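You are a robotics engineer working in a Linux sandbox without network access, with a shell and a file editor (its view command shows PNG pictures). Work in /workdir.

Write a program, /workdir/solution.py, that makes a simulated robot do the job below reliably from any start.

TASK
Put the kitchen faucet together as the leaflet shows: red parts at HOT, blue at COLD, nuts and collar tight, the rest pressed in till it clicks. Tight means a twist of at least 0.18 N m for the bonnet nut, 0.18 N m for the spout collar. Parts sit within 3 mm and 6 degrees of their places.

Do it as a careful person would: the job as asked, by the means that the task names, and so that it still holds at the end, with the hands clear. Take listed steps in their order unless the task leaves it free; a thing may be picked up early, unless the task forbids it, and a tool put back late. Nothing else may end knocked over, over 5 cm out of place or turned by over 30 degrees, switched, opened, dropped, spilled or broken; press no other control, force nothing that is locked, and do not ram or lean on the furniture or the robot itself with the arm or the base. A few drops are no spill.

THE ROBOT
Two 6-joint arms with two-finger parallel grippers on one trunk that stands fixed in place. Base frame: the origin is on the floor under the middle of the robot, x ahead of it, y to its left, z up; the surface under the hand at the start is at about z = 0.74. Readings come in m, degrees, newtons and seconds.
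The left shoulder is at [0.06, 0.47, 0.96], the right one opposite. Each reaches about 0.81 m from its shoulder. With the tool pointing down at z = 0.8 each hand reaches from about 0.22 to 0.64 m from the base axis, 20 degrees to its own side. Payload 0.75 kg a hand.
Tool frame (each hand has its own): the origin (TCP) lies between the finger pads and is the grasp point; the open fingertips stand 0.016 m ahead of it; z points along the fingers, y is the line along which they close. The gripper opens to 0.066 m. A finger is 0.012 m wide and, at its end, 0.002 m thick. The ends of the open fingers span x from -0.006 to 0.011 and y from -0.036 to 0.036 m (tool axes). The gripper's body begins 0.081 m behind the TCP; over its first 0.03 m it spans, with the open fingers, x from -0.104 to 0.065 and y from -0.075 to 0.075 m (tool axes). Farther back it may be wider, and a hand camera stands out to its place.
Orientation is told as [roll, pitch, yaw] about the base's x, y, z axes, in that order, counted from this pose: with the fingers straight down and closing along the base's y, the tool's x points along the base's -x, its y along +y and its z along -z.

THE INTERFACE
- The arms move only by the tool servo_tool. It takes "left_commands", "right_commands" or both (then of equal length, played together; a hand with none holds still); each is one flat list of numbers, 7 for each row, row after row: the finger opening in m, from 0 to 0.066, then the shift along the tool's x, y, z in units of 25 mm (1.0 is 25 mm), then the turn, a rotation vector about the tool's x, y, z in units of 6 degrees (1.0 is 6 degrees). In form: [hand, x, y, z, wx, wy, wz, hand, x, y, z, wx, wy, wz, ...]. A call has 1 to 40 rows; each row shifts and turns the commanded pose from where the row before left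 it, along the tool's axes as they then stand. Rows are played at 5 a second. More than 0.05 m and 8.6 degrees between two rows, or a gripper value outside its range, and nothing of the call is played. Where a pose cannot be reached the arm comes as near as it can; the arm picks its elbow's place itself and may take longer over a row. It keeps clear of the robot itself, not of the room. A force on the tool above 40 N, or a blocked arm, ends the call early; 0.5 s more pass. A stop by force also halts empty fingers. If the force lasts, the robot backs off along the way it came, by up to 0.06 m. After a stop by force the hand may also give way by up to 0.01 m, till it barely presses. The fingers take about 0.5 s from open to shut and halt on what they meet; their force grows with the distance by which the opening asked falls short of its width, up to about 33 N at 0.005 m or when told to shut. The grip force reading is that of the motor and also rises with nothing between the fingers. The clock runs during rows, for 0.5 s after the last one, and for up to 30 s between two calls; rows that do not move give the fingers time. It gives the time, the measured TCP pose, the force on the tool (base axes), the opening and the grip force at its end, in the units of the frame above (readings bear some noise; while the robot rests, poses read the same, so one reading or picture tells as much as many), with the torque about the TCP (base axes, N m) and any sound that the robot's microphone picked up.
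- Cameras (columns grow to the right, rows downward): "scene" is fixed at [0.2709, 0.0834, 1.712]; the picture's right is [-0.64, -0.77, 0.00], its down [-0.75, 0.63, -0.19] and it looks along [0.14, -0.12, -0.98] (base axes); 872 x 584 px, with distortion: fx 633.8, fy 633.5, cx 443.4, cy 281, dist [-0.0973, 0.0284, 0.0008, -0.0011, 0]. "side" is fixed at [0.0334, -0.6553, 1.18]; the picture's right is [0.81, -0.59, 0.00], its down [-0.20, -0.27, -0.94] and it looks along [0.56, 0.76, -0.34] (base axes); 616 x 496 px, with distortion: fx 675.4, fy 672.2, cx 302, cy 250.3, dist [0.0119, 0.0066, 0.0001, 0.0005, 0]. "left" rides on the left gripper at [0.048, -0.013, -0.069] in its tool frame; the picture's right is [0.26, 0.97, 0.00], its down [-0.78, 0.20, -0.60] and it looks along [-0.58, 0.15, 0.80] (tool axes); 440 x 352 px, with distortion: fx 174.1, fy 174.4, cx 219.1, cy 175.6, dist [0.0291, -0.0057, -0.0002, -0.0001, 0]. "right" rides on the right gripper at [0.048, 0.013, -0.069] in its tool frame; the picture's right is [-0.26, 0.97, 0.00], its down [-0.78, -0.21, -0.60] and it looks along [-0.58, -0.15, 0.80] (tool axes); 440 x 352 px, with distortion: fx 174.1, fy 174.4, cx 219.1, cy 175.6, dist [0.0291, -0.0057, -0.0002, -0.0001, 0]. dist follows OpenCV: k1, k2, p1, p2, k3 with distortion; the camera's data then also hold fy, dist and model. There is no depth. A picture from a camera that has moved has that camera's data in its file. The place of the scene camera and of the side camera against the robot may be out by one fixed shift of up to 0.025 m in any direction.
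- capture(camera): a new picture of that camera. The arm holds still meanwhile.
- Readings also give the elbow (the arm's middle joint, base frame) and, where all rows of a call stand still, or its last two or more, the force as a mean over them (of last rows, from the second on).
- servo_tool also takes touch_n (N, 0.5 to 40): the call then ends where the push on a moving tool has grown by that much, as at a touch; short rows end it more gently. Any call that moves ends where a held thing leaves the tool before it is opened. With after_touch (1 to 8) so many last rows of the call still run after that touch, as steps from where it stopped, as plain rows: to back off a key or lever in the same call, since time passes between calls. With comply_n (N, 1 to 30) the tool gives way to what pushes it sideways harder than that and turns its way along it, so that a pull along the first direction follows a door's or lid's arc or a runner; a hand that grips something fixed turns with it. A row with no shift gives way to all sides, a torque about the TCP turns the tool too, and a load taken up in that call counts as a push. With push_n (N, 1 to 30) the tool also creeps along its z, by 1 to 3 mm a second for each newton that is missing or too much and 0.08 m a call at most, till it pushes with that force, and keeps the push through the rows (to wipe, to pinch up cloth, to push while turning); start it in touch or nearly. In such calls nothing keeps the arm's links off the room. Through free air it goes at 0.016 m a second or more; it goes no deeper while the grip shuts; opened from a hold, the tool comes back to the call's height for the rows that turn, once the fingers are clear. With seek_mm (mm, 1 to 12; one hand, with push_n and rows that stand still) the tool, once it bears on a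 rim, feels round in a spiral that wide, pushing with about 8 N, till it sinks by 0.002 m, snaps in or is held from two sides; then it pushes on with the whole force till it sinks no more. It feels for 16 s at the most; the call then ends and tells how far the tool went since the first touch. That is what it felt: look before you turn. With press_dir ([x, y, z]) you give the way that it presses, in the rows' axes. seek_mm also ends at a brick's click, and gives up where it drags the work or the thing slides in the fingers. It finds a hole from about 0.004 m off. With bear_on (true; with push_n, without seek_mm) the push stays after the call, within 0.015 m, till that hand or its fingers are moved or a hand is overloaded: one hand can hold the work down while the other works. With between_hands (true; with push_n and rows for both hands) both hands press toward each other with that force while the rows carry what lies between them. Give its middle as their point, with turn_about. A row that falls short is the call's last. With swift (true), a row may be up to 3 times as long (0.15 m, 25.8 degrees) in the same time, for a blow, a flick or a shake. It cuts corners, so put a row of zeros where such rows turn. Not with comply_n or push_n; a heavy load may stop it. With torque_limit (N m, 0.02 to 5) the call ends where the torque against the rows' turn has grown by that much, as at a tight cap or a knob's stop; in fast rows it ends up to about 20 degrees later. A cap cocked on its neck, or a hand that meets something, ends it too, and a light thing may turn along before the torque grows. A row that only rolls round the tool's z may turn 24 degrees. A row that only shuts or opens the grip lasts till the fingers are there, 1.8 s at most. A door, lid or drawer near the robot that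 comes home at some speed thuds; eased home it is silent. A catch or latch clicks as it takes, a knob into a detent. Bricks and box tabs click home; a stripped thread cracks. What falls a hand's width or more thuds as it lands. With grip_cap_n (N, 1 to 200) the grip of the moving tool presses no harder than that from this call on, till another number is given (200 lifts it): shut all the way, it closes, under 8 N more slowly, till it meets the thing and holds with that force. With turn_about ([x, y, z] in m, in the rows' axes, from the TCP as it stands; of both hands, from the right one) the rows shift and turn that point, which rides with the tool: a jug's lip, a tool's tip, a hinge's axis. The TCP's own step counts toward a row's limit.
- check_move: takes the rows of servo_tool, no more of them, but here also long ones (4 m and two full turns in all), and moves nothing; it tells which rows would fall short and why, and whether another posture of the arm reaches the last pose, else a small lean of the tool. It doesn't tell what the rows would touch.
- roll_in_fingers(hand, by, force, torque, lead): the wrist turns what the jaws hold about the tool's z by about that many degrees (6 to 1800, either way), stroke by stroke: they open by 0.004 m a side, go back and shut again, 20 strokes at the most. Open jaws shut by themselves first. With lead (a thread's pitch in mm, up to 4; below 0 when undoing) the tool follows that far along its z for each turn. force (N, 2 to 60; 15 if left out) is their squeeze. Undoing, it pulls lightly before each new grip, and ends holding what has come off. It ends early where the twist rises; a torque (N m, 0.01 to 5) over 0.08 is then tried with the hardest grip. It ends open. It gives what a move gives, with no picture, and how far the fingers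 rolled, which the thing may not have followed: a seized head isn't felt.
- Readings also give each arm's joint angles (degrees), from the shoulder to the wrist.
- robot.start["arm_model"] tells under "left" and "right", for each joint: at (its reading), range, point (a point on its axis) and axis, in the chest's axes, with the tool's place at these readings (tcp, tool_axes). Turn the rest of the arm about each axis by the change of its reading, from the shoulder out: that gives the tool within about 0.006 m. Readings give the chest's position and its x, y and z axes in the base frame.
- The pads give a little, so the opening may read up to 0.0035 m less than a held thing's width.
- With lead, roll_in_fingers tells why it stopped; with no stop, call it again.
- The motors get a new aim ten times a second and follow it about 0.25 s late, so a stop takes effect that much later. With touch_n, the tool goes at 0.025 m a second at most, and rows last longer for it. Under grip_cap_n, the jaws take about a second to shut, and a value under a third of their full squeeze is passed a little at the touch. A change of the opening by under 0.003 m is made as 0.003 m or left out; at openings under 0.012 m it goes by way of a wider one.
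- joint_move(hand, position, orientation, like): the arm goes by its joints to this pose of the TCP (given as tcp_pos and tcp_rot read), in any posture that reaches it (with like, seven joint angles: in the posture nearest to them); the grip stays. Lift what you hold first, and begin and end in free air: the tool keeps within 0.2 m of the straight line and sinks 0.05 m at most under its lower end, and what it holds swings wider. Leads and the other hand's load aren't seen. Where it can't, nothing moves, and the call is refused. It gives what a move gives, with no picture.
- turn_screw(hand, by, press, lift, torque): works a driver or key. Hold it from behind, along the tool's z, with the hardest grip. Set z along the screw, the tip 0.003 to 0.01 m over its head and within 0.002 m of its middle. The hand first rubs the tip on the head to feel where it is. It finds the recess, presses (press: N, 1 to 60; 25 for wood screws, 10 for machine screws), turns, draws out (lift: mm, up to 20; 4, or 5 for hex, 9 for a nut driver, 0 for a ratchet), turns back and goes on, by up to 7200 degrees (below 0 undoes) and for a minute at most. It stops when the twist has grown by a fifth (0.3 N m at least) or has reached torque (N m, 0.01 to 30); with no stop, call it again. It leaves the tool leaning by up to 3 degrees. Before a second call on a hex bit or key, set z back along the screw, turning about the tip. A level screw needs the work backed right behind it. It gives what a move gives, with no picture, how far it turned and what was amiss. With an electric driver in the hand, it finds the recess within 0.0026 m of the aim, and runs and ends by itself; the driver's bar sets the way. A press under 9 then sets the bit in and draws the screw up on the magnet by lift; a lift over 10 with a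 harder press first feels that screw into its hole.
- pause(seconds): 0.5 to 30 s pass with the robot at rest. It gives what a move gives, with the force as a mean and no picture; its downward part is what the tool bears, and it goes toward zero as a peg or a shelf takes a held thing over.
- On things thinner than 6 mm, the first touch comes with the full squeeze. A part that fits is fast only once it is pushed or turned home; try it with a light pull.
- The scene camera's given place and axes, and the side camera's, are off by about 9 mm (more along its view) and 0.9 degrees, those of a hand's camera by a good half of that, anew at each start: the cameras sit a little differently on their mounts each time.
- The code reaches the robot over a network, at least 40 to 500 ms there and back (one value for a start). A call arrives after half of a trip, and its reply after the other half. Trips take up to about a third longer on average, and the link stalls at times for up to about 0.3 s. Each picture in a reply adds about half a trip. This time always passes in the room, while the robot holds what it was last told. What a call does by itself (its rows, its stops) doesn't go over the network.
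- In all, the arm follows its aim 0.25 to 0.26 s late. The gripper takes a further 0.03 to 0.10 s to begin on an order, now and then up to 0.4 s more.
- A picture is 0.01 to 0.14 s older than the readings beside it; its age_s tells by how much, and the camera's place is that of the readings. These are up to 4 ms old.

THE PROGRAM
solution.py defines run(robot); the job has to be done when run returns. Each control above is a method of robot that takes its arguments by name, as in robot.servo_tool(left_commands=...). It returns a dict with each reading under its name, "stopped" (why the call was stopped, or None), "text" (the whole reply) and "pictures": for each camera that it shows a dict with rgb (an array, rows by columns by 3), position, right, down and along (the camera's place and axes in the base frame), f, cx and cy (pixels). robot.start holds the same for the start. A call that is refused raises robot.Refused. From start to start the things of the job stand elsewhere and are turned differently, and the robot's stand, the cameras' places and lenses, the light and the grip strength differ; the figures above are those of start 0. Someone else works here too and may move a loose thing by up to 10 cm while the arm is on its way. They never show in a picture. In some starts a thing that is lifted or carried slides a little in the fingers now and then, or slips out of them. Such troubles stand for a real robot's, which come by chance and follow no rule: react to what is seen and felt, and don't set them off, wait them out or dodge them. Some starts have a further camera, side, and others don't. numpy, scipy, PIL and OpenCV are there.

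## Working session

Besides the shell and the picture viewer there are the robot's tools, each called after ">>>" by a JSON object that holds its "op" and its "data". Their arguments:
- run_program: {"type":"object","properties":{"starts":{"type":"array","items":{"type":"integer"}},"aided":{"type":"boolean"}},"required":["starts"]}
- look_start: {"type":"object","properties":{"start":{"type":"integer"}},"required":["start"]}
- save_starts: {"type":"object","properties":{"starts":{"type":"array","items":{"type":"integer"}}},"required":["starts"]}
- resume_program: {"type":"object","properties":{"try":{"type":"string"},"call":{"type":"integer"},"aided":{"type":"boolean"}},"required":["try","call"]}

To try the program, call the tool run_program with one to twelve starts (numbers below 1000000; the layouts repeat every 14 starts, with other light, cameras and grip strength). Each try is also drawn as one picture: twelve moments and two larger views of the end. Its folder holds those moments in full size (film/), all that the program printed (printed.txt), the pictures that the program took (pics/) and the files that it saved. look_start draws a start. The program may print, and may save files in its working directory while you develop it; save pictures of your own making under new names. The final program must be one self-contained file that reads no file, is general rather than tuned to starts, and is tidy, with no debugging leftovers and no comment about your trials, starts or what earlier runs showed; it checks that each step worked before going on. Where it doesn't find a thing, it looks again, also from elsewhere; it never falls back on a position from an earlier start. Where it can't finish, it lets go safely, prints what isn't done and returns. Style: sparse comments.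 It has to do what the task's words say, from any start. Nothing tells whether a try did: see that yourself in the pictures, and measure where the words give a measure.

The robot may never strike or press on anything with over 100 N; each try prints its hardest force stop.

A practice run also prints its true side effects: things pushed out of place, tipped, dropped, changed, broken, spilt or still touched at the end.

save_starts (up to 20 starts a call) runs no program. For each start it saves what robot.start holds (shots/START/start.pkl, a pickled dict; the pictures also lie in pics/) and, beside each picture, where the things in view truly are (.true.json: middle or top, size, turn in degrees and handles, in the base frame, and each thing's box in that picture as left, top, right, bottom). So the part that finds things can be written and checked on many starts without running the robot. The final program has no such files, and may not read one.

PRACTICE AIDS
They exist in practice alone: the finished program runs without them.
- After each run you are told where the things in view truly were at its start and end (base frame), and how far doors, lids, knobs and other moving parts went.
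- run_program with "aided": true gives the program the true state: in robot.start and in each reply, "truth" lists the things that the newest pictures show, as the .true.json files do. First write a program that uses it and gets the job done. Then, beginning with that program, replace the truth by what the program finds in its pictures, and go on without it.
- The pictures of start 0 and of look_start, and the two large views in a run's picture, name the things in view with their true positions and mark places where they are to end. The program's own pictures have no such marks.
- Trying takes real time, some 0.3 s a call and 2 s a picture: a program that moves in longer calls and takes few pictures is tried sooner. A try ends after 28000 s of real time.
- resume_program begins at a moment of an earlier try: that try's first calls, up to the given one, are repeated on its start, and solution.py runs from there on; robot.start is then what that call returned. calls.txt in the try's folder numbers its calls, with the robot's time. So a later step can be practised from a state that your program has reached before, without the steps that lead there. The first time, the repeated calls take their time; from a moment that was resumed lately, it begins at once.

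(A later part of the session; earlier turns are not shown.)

```bash
cd /workdir; cat src/a_geom.py src/b_vision.py
```

```text
import contextlib
import copy
import itertools

import cv2
import numpy as np
from numpy.linalg import inv, norm, solve
from scipy.sparse.csgraph import dijkstra
from scipy.spatial.transform import Rotation

MM, DEG = 1e-3, np.pi / 180
UP = np.array([0., 0., 1.])
DOWNWARD = np.diag([-1., 1., -1.])


# ---------------------------------------------------------------- geometry

def expm(v):
    return cv2.Rodrigues(np.asarray(v, float))[0]


def logm(R):
    return Rotation.from_matrix(R).as_rotvec()


def pose(p=(0, 0, 0), R=np.eye(3)):
    T = np.eye(4)
    T[:3, :3], T[:3, 3] = R, p
    return T


def twist(v):
    return pose(v[:3], expm(v[3:]))


def untwist(T):
    return np.r_[T[:3, 3], logm(T[:3, :3])]


def upright(p, yaw=0.):
    return pose(p, expm(UP * yaw))


def apply(T, P):
    return np.asarray(P) @ T[:3, :3].T + T[:3, 3]


def adjoint(T):
    """Carries a small twist from T's own frame to the outer one."""
    R = T[:3, :3]
    return np.block([[R, np.cross(T[:3, 3], R.T).T], [np.zeros((3, 3)), R]])


def nearest_rotation(columns):
    u, _, v = np.linalg.svd(np.array(columns, float).T)
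    return u @ v


def spread(mm, deg):
    """Covariance of a pose from its standard deviations."""
    return np.diag(np.r_[np.ones(3) * mm * MM, np.ones(3) * deg * DEG] ** 2)


def wrap(a, period=2 * np.pi):
    return (a + period / 2) % period - period / 2


def first(items):
    return items[0]


def heading(a):
    return np.array([np.cos(a), np.sin(a), 0.])


def bearing(d):
    return np.arctan2(d[1], d[0])


def hand_pose(p, azimuth, lean=0.):
    """Tool pose with the fingers down, leaning toward the azimuth."""
    return pose(p, expm(UP * azimuth) @ expm([0, -lean, 0]) @ DOWNWARD)


# ---------------------------------------------------------------- edge fitting

ANY, RED, BLUE, BRASS, GREY, DARK, WHITE = range(7)
HUES = np.array([[0, 0, 0], [1, -.7, -.3], [-.8, 0, .8], [.45, .45, -.9], [-.8, 0, .8],
                 [-.33, -.33, -.33], [.33, .33, .33]])


class Picture:
    def __init__(self, data):
        self.rgb = cv2.GaussianBlur(data["rgb"].astype(np.float32), (0, 0), .6)
        self.f = np.array([data["f"], data.get("fy", data["f"])])
        self.centre = np.array([data["cx"], data["cy"]])
        self.dist = np.array(data.get("dist", np.zeros(5)))
        self.T = pose(data["position"], nearest_rotation([data[k] for k in ("right", "down", "along")]))
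        self.free = np.ones(self.rgb.shape[:2], np.uint8)

    def slopes(self, blur):
        """Gradients of the tint and of the brightness, along the columns and the rows."""
        known = self.__dict__.setdefault("known", {})
        if blur not in known:
            image = cv2.GaussianBlur(self.rgb, (0, 0), blur)
            light = image.mean(2, keepdims=True) + 10
            known[blur] = [cv2.Sobel(np.dstack([image / light, np.log(light)]), cv2.CV_32F, *d) / 8 for d in ((1, 0), (0, 1))]
        return known[blur]

    def pixels(self, X):
        n = np.clip(X[..., :2] / np.maximum(X[..., 2:], 1e-4), -1.9, 1.9)
        x, y, k = n[..., 0], n[..., 1], self.dist
        r = x * x + y * y
        g = 1 + r * (k[0] + r * k[1])
        return np.stack([x * g + 2 * k[2] * x * y + k[3] * (r + 2 * x * x),
                         y * g + 2 * k[3] * x * y + k[2] * (r + 2 * y * y)], -1) * self.f + self.centre

    def shows(self, X, u):
        h, w = self.free.shape
        i, j = np.round(u[..., 1]).astype(int), np.round(u[..., 0]).astype(int)
        inside = (X[..., 2] > .008) & (i > 1) & (j > 1) & (i < h - 2) & (j < w - 2)
        return inside & (self.free[np.clip(i, 0, h - 1), np.clip(j, 0, w - 1)] > 0)

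    def sample(self, u, image=None):
        u = u.astype(np.float32)
        return cv2.remap(self.rgb if image is None else image, u[..., 0], u[..., 1],
                         cv2.INTER_LINEAR, borderMode=cv2.BORDER_REPLICATE)

    def cover(self, X, margin=3):
        """Marks the hull of points in the camera's frame as hidden."""
        hull = cv2.convexHull(np.round(self.pixels(X)).astype(np.int32))
        cv2.fillConvexPoly(self.free, hull, 0)
        cv2.polylines(self.free, [hull], True, 0, 2 * margin)

    def project(self, T, edges):
        """Pixels, outward normals and visibility of edge points."""
        P, tangent, outward, _ = edges
        X = apply(T, P)
        u = self.pixels(X)
        t, o = (self.pixels(apply(T, P + 1e-4 * d)) - u for d in (tangent, outward))
        n = np.c_[t[:, 1], -t[:, 0]] / (norm(t, axis=1)[:, None] + 1e-12)
        return u, n * np.where((n * o).sum(1) < 0, -1, 1)[:, None], self.shows(X, u)

    def probe(self, u, n, kind, reach):
        """Offset along each normal to the likeliest edge, and its weight."""
        s = np.arange(-reach - 1, reach + 1.01, .5)
        side = np.c_[-n[:, 1], n[:, 0]]
        line = sum(self.sample(u[:, None] + n[:, None] * s[:, None] + a * side[:, None]) for a in (-1, 0, 1)) / 3
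        light = line.mean(2)
        step = (line[:, :-2] - line[:, 2:]) / (light.mean(1)[:, None, None] + 15)
        tint = line / (light[..., None] + 10)
        along = lambda g: np.maximum(np.einsum("nsc,nc->ns", g, HUES[kind]), 0)
        e = np.where(np.isin(kind, (RED, BLUE, DARK, WHITE))[:, None], along(step), norm(step, axis=2) / 1.7)
        if reach > 2.5:
            e = np.where(((kind > ANY) & (kind < DARK))[:, None], along(tint[:, :-2] - tint[:, 2:]), e)
        peak = (e[:, 1:-1] >= e[:, :-2]) & (e[:, 1:-1] > e[:, 2:])
        score = peak * np.sqrt(e[:, 1:-1]) * np.exp(-(s[2:-2] / reach) ** 2)
        i, j = np.arange(len(u)), score.argmax(1) + 1
        a, b, c = e[i, j - 1], e[i, j], e[i, j + 1]
        offset = s[j + 1] + .5 * np.clip(.5 * (a - c) / np.minimum(a - 2 * b + c, -1e-9), -.5, .5)
        return offset, (score.max(1) > 0) * b ** 2 / (b ** 2 + .05 ** 2)


class Fit:
    """Fits a model's edges to views, given as pairs of a picture and its camera's pose.

    T is the model's pose and cov how far it may be off, in its own frame."""

    def __init__(self, views, model, T, cov, reaches=(4, 3, 2, 1.5, 1.5)):
        x, prior = np.zeros(6), inv(cov)
        self.T, self.info, self.quality, self.support = T, np.zeros((6, 6)), 0., 0.
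        for reach in reaches:
            found = [self.match(pic, inv(camera) @ T, x, model, reach) for pic, camera in views]
            found = [f for f in found if f]
            if not found:
                return
            misses = lambda x: np.concatenate([f[0](x) for f in found])
            weight = np.concatenate([f[1] for f in found])
            r, sigma, step = misses(x), max(.3, reach / 4), np.zeros(6)
            J = np.stack([(misses(x + e * 1e-5) - r) / 1e-5 for e in np.eye(6)], 1)
            for power in (1, 1, 2, 2):
                w = weight / (1 + ((r + J @ step) / sigma) ** 2) ** power / (2 * sigma) ** 2
                H = J.T @ (J * w[:, None])
                step = -solve(H + prior, J.T @ (w * r) + prior @ x)
            x = x + step
        hits = weight * (abs(misses(x)) < .8)
        self.T, self.info, self.quality, self.support = T @ twist(x), H, hits.mean(), hits.sum()

    @property
    def score(self):
        return self.quality * self.support

    @staticmethod
    def match(pic, T, x, model, reach):
        edges = model(inv(T @ twist(x))[:3, 3])
        u, n, ok = pic.project(T @ twist(x), edges)
        if ok.sum() < 8:
            return None
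        P, u, n = edges[0][ok], u[ok], n[ok]
        offset, weight = pic.probe(u, n, edges[3][ok], reach)
        target = u + n * offset[:, None]
        return lambda x: ((pic.pixels(apply(T @ twist(x), P)) - target) * n).sum(1), weight


def survey(pic, T, model, moves, blur, most):
    """Edge evidence for a model at T in the camera's frame after each of the moves."""
    edges = model(inv(T)[:3, 3])
    edges = [e[::len(e) // most + 1] for e in edges]
    n, kind = pic.project(T, edges)[1], edges[3]
    tinted = (kind > ANY) & (kind < DARK)
    mix = np.c_[HUES[kind] * tinted[:, None], np.where(kind == DARK, -.5, .5) * ~tinted]
    scores = []
    for chunk in np.array_split(T @ moves, len(moves) // 2000 + 1):
        X = (edges[0] @ chunk[:, :3, :3].transpose(0, 2, 1) + chunk[:, None, :3, 3]).astype(np.float32)
        u = pic.pixels(X)
        gx, gy = (np.einsum("mnc,nc->mn", pic.sample(u, slope), mix) for slope in pic.slopes(blur))
        across, along = -gx * n[:, 0] - gy * n[:, 1], abs(gx * n[:, 1] - gy * n[:, 0])
        across, along = np.where(kind == ANY, abs(across) / 2, across), np.where(kind == ANY, along / 2, along / 4)
        gain = np.sqrt(np.clip(across, 0, .1)) - np.sqrt(np.minimum(along, .1)) - .01
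        scores.append((gain * pic.shows(X, u)).mean(1))
    return np.concatenate(scores)


def peaks(poses, scores, count, apart):
    """The best of the poses, each some way off the others."""
    scores = scores.copy()
    for _ in range(min(count, len(scores))):
        best = poses[scores.argmax()]
        yield best
        scores[(abs(poses - best)[:, :3] / [20 * apart, 20 * apart, 20 * apart, apart]).max((1, 2)) < 1] = -np.inf


def search(views, model, T, cov, moves, tries=3, blur=1., reaches=(3, 2, 1.5, 1.5)):
    """The best fit among the most promising of the moves."""
    scores = sum(survey(pic, inv(camera) @ T, model, moves, blur, 400) for pic, camera in views)
    fits = [Fit(views, model, T @ move, cov, reaches) for move in peaks(moves, scores, tries, 3 * MM)]
    return max(fits, key=lambda f: f.score)


def scan(pics, model, low, high, z, yaws, count):
    """Likely poses of an upright model in a rectangle, by all the pictures that show it."""
    poses, scores, tile = [], [], .064
    shifts = lattice(*[np.arange(-.03, .031, .004)] * 2, [0], [0])
    for x, y in itertools.product(*(np.arange(a + tile / 2, b + tile / 2, tile) for a, b in zip(low, high))):
        near = []
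        for pic in pics:
            X = apply(inv(pic.T), shifts[::51, :3, 3] + [x, y, z])
            if (pic.shows(X, pic.pixels(X)) & (norm(X, axis=1) < .5)).any():
                near.append(pic)
        for yaw in yaws if near else []:
            T, moves = upright([x, y, z], yaw), upright([0, 0, 0], -yaw) @ shifts @ upright([0, 0, 0], yaw)
            poses.append(T @ moves)
            scores.append(sum(survey(pic, inv(pic.T) @ T, model, moves, 1.5, 48) for pic in near) / np.sqrt(len(near) + 1))
    return list(peaks(np.concatenate(poses), np.concatenate(scores), count, .02)) if poses else []


def lattice(*ranges):
    """All moves by x, y, z and yaw from four lists."""
    x, y, z, a = (g.ravel() for g in np.meshgrid(*ranges))
    moves = np.tile(np.eye(4), (len(x), 1, 1))
    moves[:, :3, 3] = np.c_[x, y, z]
    moves[:, :2, :2] = np.c_[np.cos(a), -np.sin(a), np.sin(a), np.cos(a)].reshape(-1, 2, 2)
    return moves


def span(half, step):
    n = int(round(half / step))
    return np.arange(-n, n + 1) * step


# A model maps the eye's place to its visible edges: points, tangents, outward directions, kinds.

def segment(a, b, outward, kind, step=2 * MM):
    a, b = np.array(a, float), np.array(b, float)
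    n = max(1, int(norm(b - a) / step + .437))
    P = a + (b - a) * (np.arange(n)[:, None] + .5) / n
    return P, np.tile((b - a) / norm(b - a), (n, 1)), np.tile(outward, (n, 1)), np.full(n, kind)


def ring(centre, r, kind, n=32):
    a = np.arange(n) * 2 * np.pi / n
    out = np.c_[np.cos(a), np.sin(a), 0 * a]
    return centre + r * out, np.cross(UP, out), out, np.full(n, kind)


def flanks(centre, r, z0, z1, eye, kind):
    d = eye[:2] - centre[:2]
    if norm(d) < 1.1 * r:
        return []
    outs = [heading(bearing(d) + s * np.arccos(r / norm(d))) for s in (1, -1)]
    return [segment(centre + r * o + z0 * UP, centre + r * o + z1 * UP, o, kind) for o in outs]


def joined(pieces):
    return [np.concatenate(x) for x in zip(*pieces)]


def placed(T, edges):
    return apply(T, edges[0]), edges[1] @ T[:3, :3].T, edges[2] @ T[:3, :3].T, edges[3]


def behind_cylinder(P, eye, centre, r, z0, z1):
    d, q = eye - P + 1e-9, P - centre
    a, b, c = (d[:, :2] ** 2).sum(1), (q * d)[:, :2].sum(1), (q[:, :2] ** 2).sum(1) - r * r
    root = np.sqrt(np.maximum(b * b - a * c, 0))
    ends = np.sort((np.array([z0, z1]) - q[:, 2:]) / d[:, 2:])
    return np.minimum(np.minimum((root - b) / a, ends[:, 1]), 1) > np.maximum(np.maximum(-(root + b) / a, ends[:, 0]), 0)


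def behind_box(P, eye, low, high):
    a, b = ((np.array(c) - P) / (eye - P + 1e-9) for c in (low, high))
    return np.minimum(np.maximum(a, b).min(1), 1) > np.maximum(np.minimum(a, b).max(1), 0)
```

```bash
cd /workdir; cat src/c_models.py
```

```text
# ---------------------------------------------------------------- shapes

TABLE, SLAB, DECK, PORT_TOP = .74, .7908, .8098, .835
BENCH, SHELF = ((-.27, -.35), (.12, .34)), np.array([.03, .36])
HOT, MIDDLE, COLD = (np.array([0, y, 0.]) for y in (.1016, 0, -.1016))
PORTS = [(HOT, 13.95 * MM, 10.13 * MM), (MIDDLE, 15.45 * MM, 12.2 * MM), (COLD, 13.95 * MM, 10.13 * MM)]


def rectangle(x0, x1, y0, y1, z):
    corners = np.array([(x0, y0, z), (x1, y0, z), (x1, y1, z), (x0, y1, z)])
    for a, b in zip(corners, np.roll(corners, 1, 0)):
        yield a, b, (a + b) / 2 - corners.mean(0)


def faucet_body(eye):
    pieces = []
    for a, b, out in rectangle(-.0643, .0643, -.159, .159, SLAB):
        drop = .02 * UP * ((eye - a) @ out > 0)
        pieces.append(segment(a - drop, b - drop, out / 20 - drop, GREY, 5 * MM))
    for s, kind in ((1, RED), (-1, BLUE)):
        pieces += [segment(*side, kind, 2.5 * MM) for side in rectangle(-.05875, -.03673, s * .0766, s * .1266, SLAB)]
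    for centre, outer, bore in PORTS:
        top = centre + PORT_TOP * UP
        rim = ring(top, outer, BRASS)
        rim[3][rim[2] @ (eye - top) > outer] = ANY
        pieces += [rim, ring(top, bore, ANY)] + flanks(centre, outer, DECK + .003, PORT_TOP - .002, eye, BRASS)
    edges = joined(pieces)
    hidden = behind_box(edges[0], eye, (-.031, -.135, SLAB), (.031, .135, DECK + MM))
    for centre, outer, _ in PORTS:
        hidden |= behind_cylinder(edges[0], eye, centre, outer - .4 * MM, SLAB, PORT_TOP - .4 * MM)
    return [e[~hidden] for e in edges]


def finger_section(width, side, back):
    """Corners of a finger's cross-section, so many mm behind its tip."""
    front, rear = 8.33 + .2 * back, -1.5 - .359 * back
    inner, outer = (side * (width / 2 / MM + y) for y in (.101 * back, 1.71 + .448 * back))
    return np.c_[[front, front, rear, rear], [inner, outer, outer, inner], np.full(4, 15.8 - back)] * MM


def fingers(width):
    def model(eye):
        pieces = []
        for side in (1, -1):
            tip, near, far = (finger_section(width, side, back) for back in (0, 22, 45))
            faces = side * np.cross(near - tip, np.roll(tip, -1, 0) - tip)
            faces /= norm(faces, axis=1)[:, None]
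            seen = ((eye - tip) * faces).sum(1) > 0
            for i in range(4):
                if seen[i] != seen[i - 1]:
                    pieces.append(segment(tip[i], (near if i in (1, 2) else far)[i], faces[i] + faces[i - 1], DARK, 1.5 * MM))
                if seen[i]:
                    pieces.append(segment(tip[i], tip[(i + 1) % 4], UP, DARK))
        return joined(pieces)
    return model


def gripper_hulls(width):
    for side in (1, -1):
        yield np.r_[finger_section(width, side, 0), finger_section(width, side, 72)]
        yield np.array([(x, side * (width / 2 + y), z) for x in (-.03, .021)
                        for y, z in ((.008, -.036), (.026, -.036), (.036, -.05), (.036, -.075), (.01, -.075))])
    yield np.array(list(itertools.product((-.1, .0), (-.075, .075), (-.069, -.072))))


def grid(low, high, step):
    return np.array(list(itertools.product(*(np.linspace(a, b, int((b - a) / step) + 2) for a, b in zip(low, high)))))


GRIPPER_BODY = np.concatenate([grid(*box) for box in (
    ((-30, -76, -105), (26, 76, -80), 14), ((-116, -26, -137), (-60, 26, -96), 14), ((-60, -16, -135), (-30, 16, -105), 17),
    ((26, -27, -92), (66, 27, -62), 14), ((-35, -35, -230), (35, 35, -105), 24))]) * MM


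def gripper_points(width):
    blades = [finger_section(width, side, back) for side in (1, -1) for back in (0, 4, 9, 15, 22, 30, 40, 50)]
    knuckle = grid((-.03, width / 2 + .008, -.075), (.021, width / 2 + .032, -.042), .018)
    return np.concatenate([GRIPPER_BODY, knuckle, knuckle * [1, -1, 1], *blades, *((b + np.roll(b, 1, 0)) / 2 for b in blades)])


def outside(excess):
    """Signed distance from a box, given how far a point exceeds it along each axis."""
    return norm(np.maximum(excess, 0), axis=-1) + np.minimum(excess.max(-1), 0)


def box_distance(P, low, high):
    return outside(np.maximum(np.array(low) - P, P - high))


def cylinder_distance(P, r, z0, z1):
    return outside(np.c_[norm(P[:, :2], axis=1) - r, np.maximum(z0 - P[:, 2], P[:, 2] - z1)])


NEAR, ROUND, FAR = 1, 0, -1


class Part:
    """A round part, in mm from its foot: solids (radius, from, to), rims (radius, height, kind, side)
    and walls (radius, from, to, kind)."""

    period = 0.

    def __init__(self, name, solids, rims, walls=()):
        self.name, self.solids = name, np.array(solids) * MM
        self.rims = [(r * MM, z * MM, kind, side) for r, z, kind, side in rims]
        self.walls = [(r * MM, z0 * MM, z1 * MM, kind) for r, z0, z1, kind in walls]
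        self.radius, _, self.height = self.solids.max(0)
        self.points = np.concatenate(self.hulls())

    def pieces(self, eye):
        for r, z, kind, side in self.rims:
            rim = ring(z * UP, r, kind, 16 + 2 * int(r / MM))
            yield [e[side * (rim[2] @ eye - r) >= 0] for e in rim]
        for r, z0, z1, kind in self.walls:
            yield from flanks(np.zeros(3), r, z0, z1, eye, kind)

    def hides(self, P, eye):
        return np.any([behind_cylinder(P, eye, np.zeros(3), r - .5 * MM, z0, z1 - 1.5 * MM) for r, z0, z1 in self.solids], 0)

    def hulls(self):
        return [np.r_[ring(z0 * UP, r, 0, 12)[0], ring(z1 * UP, r, 0, 12)[0]] for r, z0, z1 in self.solids]

    def distance(self, P):
        return np.min([cylinder_distance(P, *solid) for solid in self.solids], 0)

    def __call__(self, eye):
        edges = joined(self.pieces(eye))
        seen = ~self.hides(edges[0], eye)
        return [e[seen] for e in edges]


class Handle(Part):
    period = np.pi / 2
    balls = [23.7 * MM * heading(a) + 22 * MM * UP for a in np.arange(4) * np.pi / 2]

    def pieces(self, eye):
        yield from super().pieces(eye)
        for ball in self.balls:
            out = ball * [1, 1, 0] / norm(ball[:2])
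            across = np.cross(out, eye - ball) / norm(np.cross(out, eye - ball))
            for side in (across, -across):
                yield segment(ball - .012 * out + .0028 * side, ball - .005 * out + .0028 * side, side, GREY, 1.5 * MM)
            along = np.cross(eye - ball, across) / norm(eye - ball)
            a = np.radians(np.arange(-120, 121, 24))[:, None]
            rim = np.cos(a) * along + np.sin(a) * across
            yield ball + .0048 * rim, np.cos(a) * across - np.sin(a) * along, rim, np.full(len(a), GREY)

    def hulls(self):
        cube = np.array(list(itertools.product((-.005, .005), repeat=3)))
        return super().hulls() + [np.r_[ball + cube, ball * [0, 0, 1] + cube] for ball in self.balls]

    def distance(self, P):
        return np.minimum(super().distance(P), cylinder_distance(P, .029, .017, .027))


class Spout(Part):
    """The gooseneck, with its outlet toward -x."""

    period, tube, bend, shoulder, outlet = 2 * np.pi, 8.9 * MM, .055, .153, np.array([-.11, 0, 0])

    def __init__(self, name, lowest):
        a = np.linspace(0, np.pi, 50)[:, None]
        rise = np.arange(lowest, self.shoulder, .003)[:, None]
        self.line = np.r_[rise * UP, self.bend * (np.cos(a) - 1) * [1, 0, 0] + (self.shoulder + self.bend * np.sin(a)) * UP,
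                          self.outlet + np.arange(.15, .14, -.003)[:, None] * UP]
        super().__init__(name, [(8.9, 0, 217)], [])

    def pieces(self, eye):
        along = np.gradient(self.line, axis=0)
        along /= norm(along, axis=1)[:, None]
        toward = eye - self.line
        toward -= along * (toward * along).sum(1)[:, None]
        far = norm(toward, axis=1)[:, None]
        k = np.minimum(self.tube / far, .9)
        for side in (1, -1):
            out = (side * np.cross(along, toward) * np.sqrt(1 - k * k) + k * toward) / far
            yield self.line + self.tube * out, along, out, np.full(len(out), ANY)
        yield from flanks(self.outlet, .0108, .122, .138, eye, ANY)

    def hides(self, P, eye):
        return np.zeros(len(P), bool)

    def hulls(self):
        line = np.r_[np.zeros((1, 3)), self.line[::5], [self.outlet + .13 * UP]]
        ball = np.r_[np.eye(3), -np.eye(3)] * .011
        return [np.r_[a + ball, b + ball] for a, b in zip(line, line[1:])]

    def distance(self, P):
        x, z = P[:, 0] + self.bend, P[:, 2] - self.shoulder
        legs = np.minimum(np.hypot(x - self.bend, np.maximum(-P[:, 2], 0)), np.hypot(x + self.bend, np.maximum(.128 - P[:, 2], 0)))
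        return np.hypot(np.where(z > 0, np.hypot(x, z) - self.bend, legs), P[:, 1]) - .011


class Board:
    """A wooden block that parts come in."""

    period = 2 * np.pi

    def __init__(self, name, low, high):
        self.name, self.low, self.high = name, np.array(low) * MM, np.array(high) * MM

    def distance(self, P):
        return box_distance(P, self.low, self.high)

    def __call__(self, eye):
        return joined(segment(*side, ANY, 5 * MM) for side in rectangle(*np.c_[self.low, self.high][:2].ravel(), self.high[2]))


def cartridge(name, colour):
    return Part(name, [(10, 0, 25), (12.45, 25, 28), (8.2, 28, 40), (3.9, 40, 56)],
                [(3.25, 56, ANY, ROUND), (8, 38.4, colour, FAR), (8.2, 28, colour, NEAR), (3.9, 40, ANY, NEAR),
                 (12.45, 28, ANY, ROUND), (12.45, 25, ANY, NEAR)],
                [(3.9, 41, 55, ANY), (8.2, 29, 38, colour), (10, 15, 24, ANY)])


def button(name, colour):
    return Part(name, [(3.5, 0, 5), (9.3, 5, 15)], [(9, 14, colour, FAR), (9, 5, colour, NEAR)], [(9.1, 6, 13, colour)])


RED_CARTRIDGE, BLUE_CARTRIDGE = cartridge("red cartridge", RED), cartridge("blue cartridge", BLUE)
RED_BUTTON, BLUE_BUTTON = button("red button", RED), button("blue button", BLUE)
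NUT = Part("bonnet nut", [(17, 16, 18.2), (18.9, 0, 16)],
           [(17, 18.2, ANY, ROUND), (8.55, 16.8, ANY, ROUND), (18.9, 1.2, BRASS, NEAR)], [(18.9, 2, 15, BRASS)])
COLLAR = Part("spout collar", [(18.5, 23, 25.1), (20.4, 0, 23)], [(18.45, 25.1, GREY, ROUND), (9.72, 23.95, ANY, ROUND)])
HANDLE = Handle("cross handle", [(14.5, 0, 6), (11, 6, 32.1)], [(11, 32.1, GREY, ROUND), (4.5, 31.3, ANY, ROUND)])
BUSHING = Part("spout bushing", [(12, 0, 20), (13.6, 20, 29)],
               [(13.5, 29, WHITE, FAR), (13.3, 29, ANY, NEAR), (9.1, 29, DARK, ROUND), (13.6, 20, ANY, NEAR)], [(13.6, 21, 28, ANY)])
SPOUT, HELD_SPOUT = Spout("spout", .05), Spout("spout", .003)
SPOUT_BOARD, CARTRIDGE_BOARD = Board("spout board", (-95, -36, 0), (95, 36, 44)), Board("cartridge board", (-102, -40, 0), (102, 40, 18))

# How many there are of each shape, the holes in the boards that parts come in (mm), and where to look first for the others.
STOCK = [(CARTRIDGE_BOARD, 1), (SPOUT_BOARD, 1), (SPOUT, 1), (NUT, 2), (COLLAR, 1), (HANDLE, 2),
         (BUSHING, 1), (RED_CARTRIDGE, 1), (BLUE_CARTRIDGE, 1), (RED_BUTTON, 1), (BLUE_BUTTON, 1)]
HOLES = {SPOUT: (SPOUT_BOARD, (75, 18, 2)), BUSHING: (SPOUT_BOARD, (-76, -16, 24)),
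         RED_CARTRIDGE: (CARTRIDGE_BOARD, (-72, 0, 4)), BLUE_CARTRIDGE: (CARTRIDGE_BOARD, (-17, 0, 4)),
         RED_BUTTON: (CARTRIDGE_BOARD, (33, 0, 13)), BLUE_BUTTON: (CARTRIDGE_BOARD, (78, 0, 13))}
ZONES = {CARTRIDGE_BOARD: ((-.2, .15), (.11, .34)), SPOUT_BOARD: ((-.14, -.33), (.11, -.14)), HANDLE: ((-.27, -.35), (-.04, .34))}
```

```bash
cd /workdir; cat src/d_arm.py
```

```text
# ---------------------------------------------------------------- one arm

class Trouble(Exception):
    """A step went wrong and may be tried again."""


class Lost(Trouble):
    """A thing isn't where it was taken to be."""


JOINTS = [0, 1, 3, 4, 5, 6]
OPEN, SHUT = .066, .003
PLATFORM = .15, .82  # front and top of the robot's own stand
PAD, WRIST = np.array([.0034, 0, .011]), np.array([0, 0, -.2])  # the middle of the grip and of the wrist, in the tool's frame
SAG = np.array([0, 1.19, .57, 0, .05, 0]) * DEG
FRICTION = np.array([.25, .7, .38, .12, .08, .29]) * DEG
STIFFNESS = np.array([43, 262, 222, 75, 38, 10.4])
CALIBRATION_PRIOR = 1 / np.r_[.04, .04, .003, [2.5 * DEG] * 6, [6 * MM] * 3, [.5 * DEG] * 3] ** 2
VIEW_NOISE = spread(.35, .12)


class Arm:
    """Moves one arm in the faucet's frame, calibrated by what its camera sees."""

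    def __init__(self, robot, side):
        self.robot, self.side, self.sign = robot, side, 1 if side == "left" else -1
        start, model = robot.start, robot.start["arm_model"][side]
        chest = pose(start["chest position"], nearest_rotation(start["chest axes"]))
        self.zero = np.radians(model["at"])[JOINTS]
        self.limits = np.radians(model["range"])[JOINTS] + np.array([3, -3]) * DEG
        self.points = apply(chest, np.array(model["point"])[JOINTS])
        axes = np.array(model["axis"])[JOINTS] @ chest[:3, :3].T
        self.axes = axes / norm(axes, axis=1)[:, None]
        self.rest = chest @ pose(model["tcp"], nearest_rotation(model["tool_axes"]))
        self.base, self.errors, self.sightings = pose([-.5, 0, 0]), np.zeros(15), []
        self.cov, self.fix = np.diag(1 / CALIBRATION_PRIOR), np.eye(4)
        self.sounds, self.failures = [], []
        self.read(start)
        self.mount = inv(self.chain(self.q)[0]) @ Picture(start["pictures"][side]).T
        self.finger_fit = self.thing = self.held = self.gripped = None
        self.opening, self.sag, self.drift, self.rub = OPEN, SAG.copy(), np.zeros(6), np.zeros(6)
        self.aim, self.load = self.q - SAG, np.zeros(3)

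    # Kinematics

    def chain(self, q):
        """Tool pose and Jacobian in the base frame, as the motors reckon them."""
        T, points, axes = np.eye(4), [], []
        for point, axis, turn in zip(self.points, self.axes, q - self.zero):
            points.append(apply(T, point))
            axes.append(T[:3, :3] @ axis)
            R = expm(axis * turn)
            T = T @ pose(point - R @ point, R)
        T, axes = T @ self.rest, np.array(axes)
        return T, np.r_[np.cross(axes, T[:3, 3] - np.array(points)).T, axes.T]

    def forward(self, q):
        """True tool pose and Jacobian in the faucet's frame."""
        T, J = self.chain(q + self.errors[3:9])
        B = self.fix @ pose(self.errors[:3]) @ self.base
        return B @ T, np.kron(np.eye(2), B[:3, :3]) @ J

    @property
    def tool(self):
        return self.forward(self.q)[0]

    @property
    def eye(self):
        return self.mount @ twist(self.errors[9:])

    def azimuth(self, p):
        return bearing(p - apply(pose(self.errors[:3]) @ self.base, self.points[1]))

    def allows(self, q, spare=0):
        """Tells whether a posture keeps off the joints' ends, the singular postures and the robot's stand."""
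        slack = min(*(q - self.limits[:, 0]), *(self.limits[:, 1] - q), q[2] - 17 * DEG, q[4] - 9 * DEG, 84 * DEG - abs(q[3]))
        return slack > spare * 5 * DEG and outside(apply(self.chain(q)[0], GRIPPER_BODY)[:, ::2] - PLATFORM).min() > .039 + spare * .007

    def outline(self, q, body):
        """Where points that ride on the tool lie, and some round the forearm."""
        T, J = self.forward(q)
        inward = J[3:, 3] * np.sign(self.axes[3] @ (self.points[2] - self.points[4]))
        forearm = apply(T, WRIST) + np.arange(0, .24, .025)[:, None] * inward
        return np.concatenate([apply(T, body), *(forearm + .035 * d for d in np.r_[np.eye(3)[:2], -np.eye(3)])])

    def inverse(self, goal, seed=None):
        """Joint angles for a tool pose, or None if it's out of easy reach."""
        q = seed
        if seed is None:
            q = np.array([0, 25, 75, 0, 70, 0]) * DEG
            q[0] = self.azimuth(self.forward(q)[0][:3, 3]) - self.azimuth(goal[:3, 3])
            turn = self.forward(q)[0][:3, :3].T @ goal[:3, 1]
            q[5] = np.arctan2(turn[0], turn[1])
        for _ in range(25):
            T, J = self.forward(q)
            e = np.r_[goal[:3, 3] - T[:3, 3], logm(goal[:3, :3] @ T[:3, :3].T)]
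            if abs(e).max() < 2e-5:
                q = wrap(q)
                return q if self.allows(q) else None
            step = solve(J.T @ J + 1e-6 * np.eye(6), J.T @ e)
            q = q + step / max(1, abs(step).max() / .4)
        return None

    # Motion

    def read(self, reply):
        get = lambda name: np.array(reply[f"{self.side}_{name}"], float)
        q = np.radians(get("joint angles"))[JOINTS]
        T, J = self.chain(q)
        R = Rotation.from_euler("xyz", get("tcp_rot"), degrees=True).as_matrix() @ DOWNWARD
        e, w = np.r_[get("tcp_pos") - T[:3, 3], logm(R @ T[:3, :3].T)], np.repeat([100., 1.], 3)
        self.q = q + solve(J.T * w @ J + np.eye(6), J.T * w @ e)
        self.width, self.squeeze = float(get("width")), float(get("gripper_force"))
        self.force = self.base[:3, :3] @ get("mean force" if f"{self.side}_mean force" in reply else "force")
        self.torque = self.base[:3, :3] @ get("wrist_torque")
        self.reply = reply
        if reply.get("heard"):
            self.sounds.append(str(reply["heard"]))

    def heft(self, q):
        """Scales sag and friction, which at the shoulder grow with the reach."""
        lever = apply(self.chain(q)[0], [0, 0, -.13]) - self.points[1]
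        return np.array([1, norm(lever[:2]) / .5, 1, 1, 1, 1])

    def play(self, aims, opening=None, rest=1, **options):
        """Sends joint aims as rows of the tool's steps."""
        self.opening = self.opening if opening is None else float(np.clip(opening, 0, OPEN))
        rows, before = [], self.chain(self.aim)[0]
        for aim in [*aims, *[aims[-1] if len(aims) else self.aim] * rest]:
            after = self.chain(aim)[0]
            step = untwist(inv(before) @ after)
            n = int(max(norm(step[:3]) / .049, norm(step[3:]) / (8.4 * DEG))) + 1
            for i in range(n):
                shift = expm(-step[3:] * i / n) @ step[:3] / n
                rows.append(([self.opening, *(shift / .025), *(step[3:] / n / (6 * DEG))], aim))
            before = after
        for i in range(0, len(rows), 40):
            reply = self.servo([round(float(x), 6) for row, _ in rows[i:i + 40] for x in row], **options)
            self.aim = rows[i:i + 40][-1][1]
            if reply["stopped"] or any("out of reach" in key for key in reply):
                self.jump(self.q)
                raise Trouble(reply["stopped"] or f"the {self.side} hand fell short")

    def servo(self, numbers, **options):
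        reply = self.robot.servo_tool(**{self.side + "_commands": numbers}, **options)
        self.read(reply)
        return reply

    def seek(self):
        """Has the robot feel round for the hole under what the hand holds."""
        self.servo([self.opening, 0, 0, 0, 0, 0, 0] * 3, push_n=5, seek_mm=4, press_dir=(-self.tool[2, :3]).tolist())
        self.jump(self.q)

    def jump(self, q):
        """Goes straight to joint angles, which also pins down the command."""
        self.drift, self.rub, self.load = np.zeros(6), np.zeros(6), np.zeros(3)
        self.aim = q - self.sag * self.heft(q)
        T = self.chain(self.aim)[0]
        angles = Rotation.from_matrix(T[:3, :3] @ DOWNWARD).as_euler("xyz", degrees=True)
        self.read(self.robot.joint_move(hand=self.side, position=T[:3, 3].tolist(), orientation=angles.tolist(),
                                        like=np.insert(np.degrees(self.aim), 2, 0).tolist()))

    def follow(self, path, load=None, tip=PAD, **options):
        """Runs through joint angles, leading each joint by its sag and friction.

        In contact, the load is the force that a point of the tool is to end up exerting."""
        aims, last, before = [], self.q, self.load
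        self.load = np.zeros(3) + (0 if load is None else load)
        path = list(path) + [path[-1]] * (int(norm(self.load - before) / 4) + 1 - len(path))
        for i, q in enumerate(path):
            self.rub = np.clip(self.rub + (q - last) / (.04 * DEG), -1, 1)
            self.drift = self.drift * np.exp(-abs(q - last) / (3 * DEG))
            lead, heft = np.zeros(6), self.heft(q)
            if load is not None:
                T, J = self.forward(q)
                force = before + (self.load - before) * (i + 1) / len(path)
                lead = (adjoint(pose(-T[:3, :3] @ tip)) @ J)[:3].T @ force / STIFFNESS
                self.rub = np.where(abs(q - last) < .5 * DEG, np.clip(self.rub + lead / (.1 * DEG), -1, 1), self.rub)
            aims.append(q + (FRICTION * self.rub - self.sag) * heft - self.drift + lead)
            last = q
        self.play(aims, **options)
        if load is None:
            error = np.clip(self.q - self.aim + (FRICTION * self.rub - self.sag) * heft, -DEG, DEG)
            self.sag, self.drift = np.clip(self.sag + .2 * error / heft, SAG - .5 * DEG, SAG + .5 * DEG), .8 * error

    def reach(self, goal):
        q = self.inverse(goal)
        if q is None:
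            raise Trouble(f"the {self.side} hand can't reach {goal[:3, 3].round(3)}")
        return q

    def swing(self, start, end, pace):
        """Joint angles from one posture to another, eased at both ends, and how far along each is."""
        way = norm((self.forward(end)[0] - self.forward(start)[0])[:3, 3])
        s = np.linspace(0, 1, int(1.5 * max(way / pace, abs(end - start).max() / (8 * DEG))) + 2)[1:]
        s = s * s * (3 - 2 * s)
        return start + s[:, None] * (end - start), s

    def move(self, goal, pace, **options):
        """Goes to a tool pose in a straight line."""
        here, path = self.tool[:3, 3], []
        for guess, s in zip(*self.swing(self.q, self.reach(goal), pace)):
            q = self.inverse(pose(here + s * (goal[:3, 3] - here), self.forward(guess)[0][:3, :3]), guess)
            path.append(guess if q is None else q)
        self.follow(path, **options)

    def miss(self, goal, tip=PAD):
        """How far a point of the tool, and the tool's turn, fall short of a pose."""
        T = self.tool
        return np.r_[apply(goal, tip) - apply(T, tip), logm(goal[:3, :3] @ T[:3, :3].T)]

    def settle(self, goal, tip=PAD, within=.7 * MM, tries=4):
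        """Creeps up on a pose, mostly with the big joints, which take finer steps."""
        weight = 1 / np.array([.2 * MM, .2 * MM, .6 * MM, .5 * DEG, .5 * DEG, DEG]) ** 2
        for _ in range(tries):
            e = self.miss(goal, tip)
            if norm(e[:2]) < within and abs(e[2]) < 2 * within and norm(e[3:]) < DEG:
                return True
            T, J = self.forward(self.q)
            J = adjoint(pose(-T[:3, :3] @ tip)) @ J
            cost = 1 / (np.array([1, 1, 1, .5, .5, .7]) * DEG) ** 2
            for _ in range(2):
                step = solve(J.T * weight @ J + np.diag(cost), J.T * weight @ e)
                idle = abs(step) < np.array([.04, .07, .05, .3, .3, .4]) * DEG
                cost[idle] = 1e12
            self.follow([self.q + step * ~idle], rest=1)
        return False

    def grip(self, opening, **options):
        self.play([], opening, rest=3, **options)

    def fold(self):
        """Draws the hand in toward its shoulder, where it can swing freely."""
        azimuth = self.azimuth(self.tool[:3, 3])
        shoulder = apply(self.base, self.points[1]) * [1, 1, 0]
        self.jump(self.inverse(hand_pose(shoulder + .255 * heading(azimuth) + 1.04 * UP, azimuth)))

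    # Sight

    def look(self):
        pic = Picture(self.robot.capture(camera=self.side)["pictures"][self.side])
        pic.T = self.tool @ self.eye
        for hull in gripper_hulls(self.width):
            pic.cover(apply(inv(self.eye), hull))
        return pic

    def find_fingers(self):
        """Places the camera against the open fingers."""
        pic = self.look()
        pic.free[:] = 1
        moves = lattice(span(.014, .002), span(.014, .002), span(.018, .002), [0])
        fit = search([(pic, self.mount)], fingers(self.width), np.eye(4), spread(4, .5), moves, 4, 1.5, (6, 4, 3, 2, 1.5, 1.5))
        if fit.quality < .7:
            return False
        eye = inv(fit.T) @ self.mount
        self.finger_fit = eye, inv(inv(adjoint(eye).T @ fit.info @ adjoint(eye) + np.eye(6)) + spread(.2, .15))
        self.calibrate()
        return True

    def camera_jacobian(self, q):
        T, J = self.forward(q)
        back = adjoint(inv(self.eye)) @ np.kron(np.eye(2), T[:3, :3].T)
        return T @ self.eye, np.c_[back[:, :3], back @ J, np.eye(6)]

    def calibrate(self):
        """Solves for the base's shift, the joints' offsets and the camera's mounting."""
        self.fix = np.eye(4)
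        for _ in range(3):
            terms = []
            for q, seen, weight in self.sightings:
                camera, J = self.camera_jacobian(q)
                terms.append((untwist(inv(seen) @ camera), J, weight))
            if self.finger_fit:
                terms.append((untwist(inv(self.finger_fit[0]) @ self.eye), np.eye(15)[9:], self.finger_fit[1]))
            step = np.zeros(15)
            for robust in (0, .1, .1, .1):
                A, b = np.diag(CALIBRATION_PRIOR), CALIBRATION_PRIOR * self.errors
                for e, J, W in terms:
                    left = e + J @ step
                    JW = J.T @ W / (1 + robust * left @ W @ left)
                    A, b = A + JW @ J, b + JW @ e
                step = -solve(A, b)
            self.errors, self.cov = self.errors + step, inv(A)
            if abs(step).max() < 5e-4:
                break

    def register(self, pic, model=faucet_body):
        """Refines the calibration, and the picture's pose, by the faucet in it."""
        J = adjoint(pic.T) @ self.camera_jacobian(self.q)[1]
        cov = J @ self.cov @ J.T + 4 * adjoint(pic.T) @ VIEW_NOISE @ adjoint(pic.T).T
        near = adjoint(pose(-SLAB * UP))[:3]
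        doubt = np.sqrt(np.diag(near @ cov @ near.T).max())
        if doubt > 3 * MM:
            wide = span(min(3 * doubt, .12), .004)
            moves = lattice(wide, wide, [0], span(12 * DEG, 2 * DEG))
            fit = search([(pic, pic.T)], model, np.eye(4), 2 * cov, moves, 5, 1.5, (9, 6, 4, 3, 2, 1.5, 1.5))
        else:
            fit = Fit([(pic, pic.T)], model, np.eye(4), 2 * cov)
        if fit.quality < .5 or fit.support < 40:
            return False
        seen = inv(fit.T) @ pic.T
        weight = inv(inv(adjoint(seen).T @ fit.info @ adjoint(seen) + np.eye(6)) + VIEW_NOISE)
        self.sightings.append((self.q, seen, weight))
        self.calibrate()
        camera = self.tool @ self.eye
        pic.T = camera @ twist(VIEW_NOISE @ weight @ untwist(inv(camera) @ seen))
        self.fix = pic.T @ inv(camera)
        return True
```

```bash
cd /workdir; cat src/e_room.py
```

```text
# ---------------------------------------------------------------- the work area

LOOSE, HELD, SEATED, FITTED, LOST = range(5)


class Thing:
    def __init__(self, shape, T):
        self.shape, self.T, self.state, self.home = shape, T, LOOSE, False

    @property
    def p(self):
        return self.T[:3, 3]

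    @property
    def yaw(self):
        return np.arctan2(self.T[1, 0] - self.T[0, 1], self.T[0, 0] + self.T[1, 1])

    def on(self, port):
        return norm((self.p - port)[:2]) < .008 and self.p[2] > SLAB

    def lost(self):
        """The thing still counts as being in the way till stock is taken anew."""
        self.state = LOST
        return Lost(f"the {self.shape.name} isn't in its place")


class Room:
    """What stands where, in the faucet's frame."""

    def __init__(self):
        self.things = []

    def faucet(self, eye):
        """The edges of the faucet as far as it's built."""
        fitted = [(t.shape, t.T, apply(inv(t.T), eye)) for t in self.things if t.state == FITTED and t.shape is not SPOUT]
        edges = joined([faucet_body(eye)] + [placed(T, shape(near)) for shape, T, near in fitted])
        seen = np.ones(len(edges[0]), bool)
        for shape, T, near in fitted:
            seen &= ~shape.hides(apply(inv(T), edges[0]), near)
        return [e[seen] for e in edges]

    def top(self, port):
        """The height of what's built on a port."""
        return max([PORT_TOP] + [t.p[2] + t.shape.height for t in self.things if t.state == FITTED and t.on(port)])

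    def gaps(self, P, skip=None):
        """The distance of each point from the furniture, the faucet and the things, but for the table."""
        leaflet = np.c_[.11 + .4 * (P[:, 2] - TABLE) - P[:, 0], abs(P[:, 1] - .07) - .26, P[:, 2] - 1.02]
        gaps = [outside(leaflet), outside(SHELF - P[:, :2]), box_distance(P, (-.0643, -.159, 0), (.0643, .159, SLAB)),
                box_distance(P, (-.031, -.135, 0), (.031, .135, DECK))]
        gaps = np.min(gaps + [cylinder_distance(P - centre, outer, 0, PORT_TOP) for centre, outer, _ in PORTS], 0)
        for thing in self.things:
            near = abs(P - thing.p).max(1) < (.3 if thing.shape.period > np.pi else .11)
            if thing is not skip and thing.state != HELD and near.any():
                gaps[near] = np.minimum(gaps[near], thing.shape.distance(apply(inv(thing.T), P[near])))
        return gaps

    def strain(self, arm, poses, body, skip=None, bound=np.inf):
        """How awkward and how cramped the worst of some poses of a hand is. From the bound on it counts as endless."""
        worst, q = 0., None
        for T in poses:
            q = arm.inverse(T, q) if T[2, 2] < -.4 else None
            if q is None or not arm.allows(q, 1):
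                return np.inf
            strain = norm([max(0, 66 * DEG - q[2]) / (15 * DEG), q[3] / (60 * DEG), q[5] / (100 * DEG), np.arccos(-T[2, 2]) / (40 * DEG)]) ** 2
            strain += 4 * sum(norm(untwist(inv(T) @ bad) / np.repeat([.04, 12 * DEG], 3)) < 1 for bad in arm.failures)
            if strain < bound:
                P = arm.outline(q, body)
                behind = np.minimum(norm(P - T[:3, 3], axis=1), .15)
                gap = (np.minimum(self.gaps(P + 4 * MM * UP, skip), P[:, 2] + 5 * MM - TABLE) - .03 * behind).min()
                strain += (max(0, .012 - gap) / .004) ** 2 if gap > -.002 else np.inf
            if strain >= bound:
                return np.inf
            worst = max(worst, strain)
        return worst

    def easiest(self, arm, thing, options):
        """The least strain, and its choice, among pairs of a choice and the poses that a hand takes for it round a thing."""
        facing = lambda T: np.cos(bearing(T[:3, 2] - .4 * T[:3, 0]) - arm.azimuth(T[:3, 3]))
        best, body = (np.inf, None), gripper_points(RECIPES[thing.shape].opening)
        for choice, poses in sorted((o for o in options if facing(o[1][0]) > -.25), key=lambda o: -facing(o[1][0])):
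            best = min(best, (self.strain(arm, poses, body, thing, best[0]), choice), key=first)
        return best

    def clearings(self, thing, side):
        """Free places on the table between the arms, some way apart, the best first. Side is a y to tend to."""
        spots = grid((-.22, -.14, TABLE), (-.1, .14, TABLE), .015)[::2]
        free = np.min([self.gaps(spots + z * UP, thing) for z in (.01, .03)], 0)
        merit = np.minimum(free, .06) - norm(spots[:, :2] - [-.17, side / 2], axis=1) / 8
        return [T[:3, 3] for T in peaks(np.array([pose(p) for p in spots]), merit, 6, .04)]

    def haunts(self, shape):
        """Where a shape is likely to stand, and where else it may: two lists of an area and the height of its foot."""
        likely, other = [(ZONES[shape], TABLE)] if shape in ZONES else [], [(BENCH, TABLE)] * (shape is not SPOUT)
        if shape in HOLES:
            board, hole = HOLES[shape][0], np.array(HOLES[shape][1]) * MM
            likely += [(apply(t.T, hole)[:2] + [[-.03], [.03]], TABLE + hole[2]) for t in self.things if t.shape is board]
            other.append((ZONES[SPOUT_BOARD] if shape is SPOUT else BENCH, TABLE + hole[2]))
        return likely, other

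    def take_stock(self, pics):
        """Finds the things on the table anew in pictures."""
        self.things = [t for t in self.things if t.state == HELD or t.state != LOST and t.p[2] > SLAB]
        for shape, count in STOCK:
            yaws = {0: [0], np.pi / 2: np.arange(6) * 15 * DEG, 2 * np.pi: span(36 * DEG, 6 * DEG)}[shape.period]
            missing = lambda: sum(t.shape is shape for t in self.things) < count
            for places in self.haunts(shape):
                fits = [fit_upright([pic for pic in pics if norm(pic.T[:3, 3] - T[:3, 3]) < .45], shape, T)
                        for area, z in places if missing() for T in scan(pics, shape, *area, z, yaws, count + 4)]
                for fit in sorted(fits, key=lambda f: -f.quality * f.support / (f.support + 20)):
                    if missing() and fit.quality > .38 and not self.taken(shape, fit.T):
                        self.things.append(Thing(shape, fit.T))

    def taken(self, shape, T, skip=None):
        """Tells whether another part stands in that place."""
        others = [t for t in self.things if t is not skip and t.state != HELD and isinstance(t.shape, Part)]
        return isinstance(shape, Part) and any(norm((t.p - T[:3, 3])[:2]) < .02 for t in others)


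def fit_upright(pics, shape, T):
    return Fit([(pic, pic.T) for pic in pics], shape, T, spread([3, 3, .3], [1 if shape is SPOUT else .3] * 2 + [8 if shape.period else .01]))


class Roadmap:
    """Finds a way between two postures of an arm that keeps clear of everything."""

    LEVERS = np.array([.6, .55, .45, .22, .22, .12])

    def __init__(self, room, arm, end, opening, other):
        self.room, self.arm, self.other, self.nodes = room, arm, inv(other.tool), [arm.q, end]
        self.body = gripper_points(opening)
        if arm.thing:
            self.body = np.r_[self.body, apply(arm.held, arm.thing.shape.points)]
        self.ends = [(P, self.gaps(P)) for P in (arm.outline(q, self.body) for q in self.nodes)]
        self.edges = {}

    def gaps(self, P):
        hand = box_distance(apply(self.other, P), GRIPPER_BODY.min(0), [*GRIPPER_BODY.max(0)[:2], .016])
        return np.minimum(np.minimum(self.room.gaps(P), hand), P[:, 2] - TABLE)

    def toll(self, postures):
        """The price of being near things in each posture. What is near at an end needs only draw away."""
        P = np.array([self.arm.outline(q, self.body) for q in postures])
        gaps = self.gaps(P.reshape(-1, 3)).reshape(P.shape[:2])
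        enough = np.minimum(*(gap - MM + .2 * norm(P - Q, axis=2) for Q, gap in self.ends))
        lack = lambda margin: np.maximum(np.minimum(enough, margin) - gaps, 0).max(1)
        return np.where(lack(.006) > 0, np.inf, (lack(.03) / .008) ** 2)

    def price(self, a, b):
        length = norm((b - a) * self.LEVERS)
        for n in (3, int(length / .012) + 1):
            postures = a + (np.arange(n)[:, None] + .5) / n * (b - a)
            tolls = self.toll(postures)
            if tolls.max() == np.inf or not all(map(self.arm.allows, postures[n // 6::n // 3 + 1])):
                return np.inf
        return .03 + length * (1 + tolls.mean()) + .05 * tolls.max()

    def grow(self, count, random):
        """Adds postures round and between the ends, mostly over and in front of them."""
        a, b = (self.arm.forward(q)[0][:3, 3] for q in self.nodes[:2])
        for _ in range(count):
            shares = np.clip(random.uniform(-.7, 1.7) + random.normal(0, 1, 3) * random.integers(2), 0, 1)
            q, far = self.nodes[0] + shares.mean() * (self.nodes[1] - self.nodes[0]), random.uniform(.02, .15)
            shift = random.normal([-.4, .2 * self.arm.sign, .5], .6) * far
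            turn = random.normal(0, 1, 3) * [1.2, 1.2, 3] * far * random.integers(2)
            q = self.arm.inverse(pose(a + shares * (b - a) + shift, expm(turn) @ self.arm.forward(q)[0][:3, :3]), q)
            if q is not None and self.arm.allows(q, .5) and self.toll([q])[0] < 6:
                self.nodes.append(q)

    def cheapest(self, among, caution, patience):
        """The cheapest chain among some nodes. An edge is only priced once a promising chain uses it."""
        nodes, best = np.array(self.nodes)[among], (np.inf, [])
        lengths, tolls = norm((nodes[:, None] - nodes) * self.LEVERS, axis=2), self.toll(nodes)
        prices = .03 + lengths * (1 + caution * lengths + (tolls[:, None] + tolls) / 2)
        for _ in range(patience):
            totals, before = dijkstra(prices, indices=0, return_predecessors=True)
            if totals[1] >= best[0]:
                break
            chain = [1]
            while chain[0]:
                chain.insert(0, before[chain[0]])
            for i, j in zip(chain, chain[1:]):
                if (among[i], among[j]) not in self.edges:
                    self.edges[among[i], among[j]] = self.price(nodes[i], nodes[j])
                prices[i, j] = self.edges[among[i], among[j]]
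                if prices[i, j] == np.inf:
                    break
            best = min(best, (prices[chain[:-1], chain[1:]].sum(), [among[i] for i in chain]))
        return best

    def find(self):
        """Joint angles along the way, closer together where it's tight."""
        random, length = np.random.default_rng(len(self.arm.sightings)), norm((self.nodes[1] - self.nodes[0]) * self.LEVERS)
        best = self.cheapest([0, 1], 0, 1)
        for count, fair in ((80, 1.3), (120, 2.5), (250, np.inf)):
            if best[0] >= fair * (length + .05):
                self.grow(count, random)
                chain = self.cheapest(list(range(len(self.nodes))), 6, count)[1]
                best = min(best, self.cheapest([0, 1, *chain[1:-1]], 0, 30))
        legs = [(self.nodes[i], self.nodes[j]) for i, j in zip(best[1], best[1][1:])]
        paces = [.035 / np.sqrt(1 + min(self.toll(np.linspace(a, b, 7)).max(), 8)) for a, b in legs]
        return [q for (a, b), pace in zip(legs, paces) for q in self.arm.swing(a, b, pace)[0]]
```

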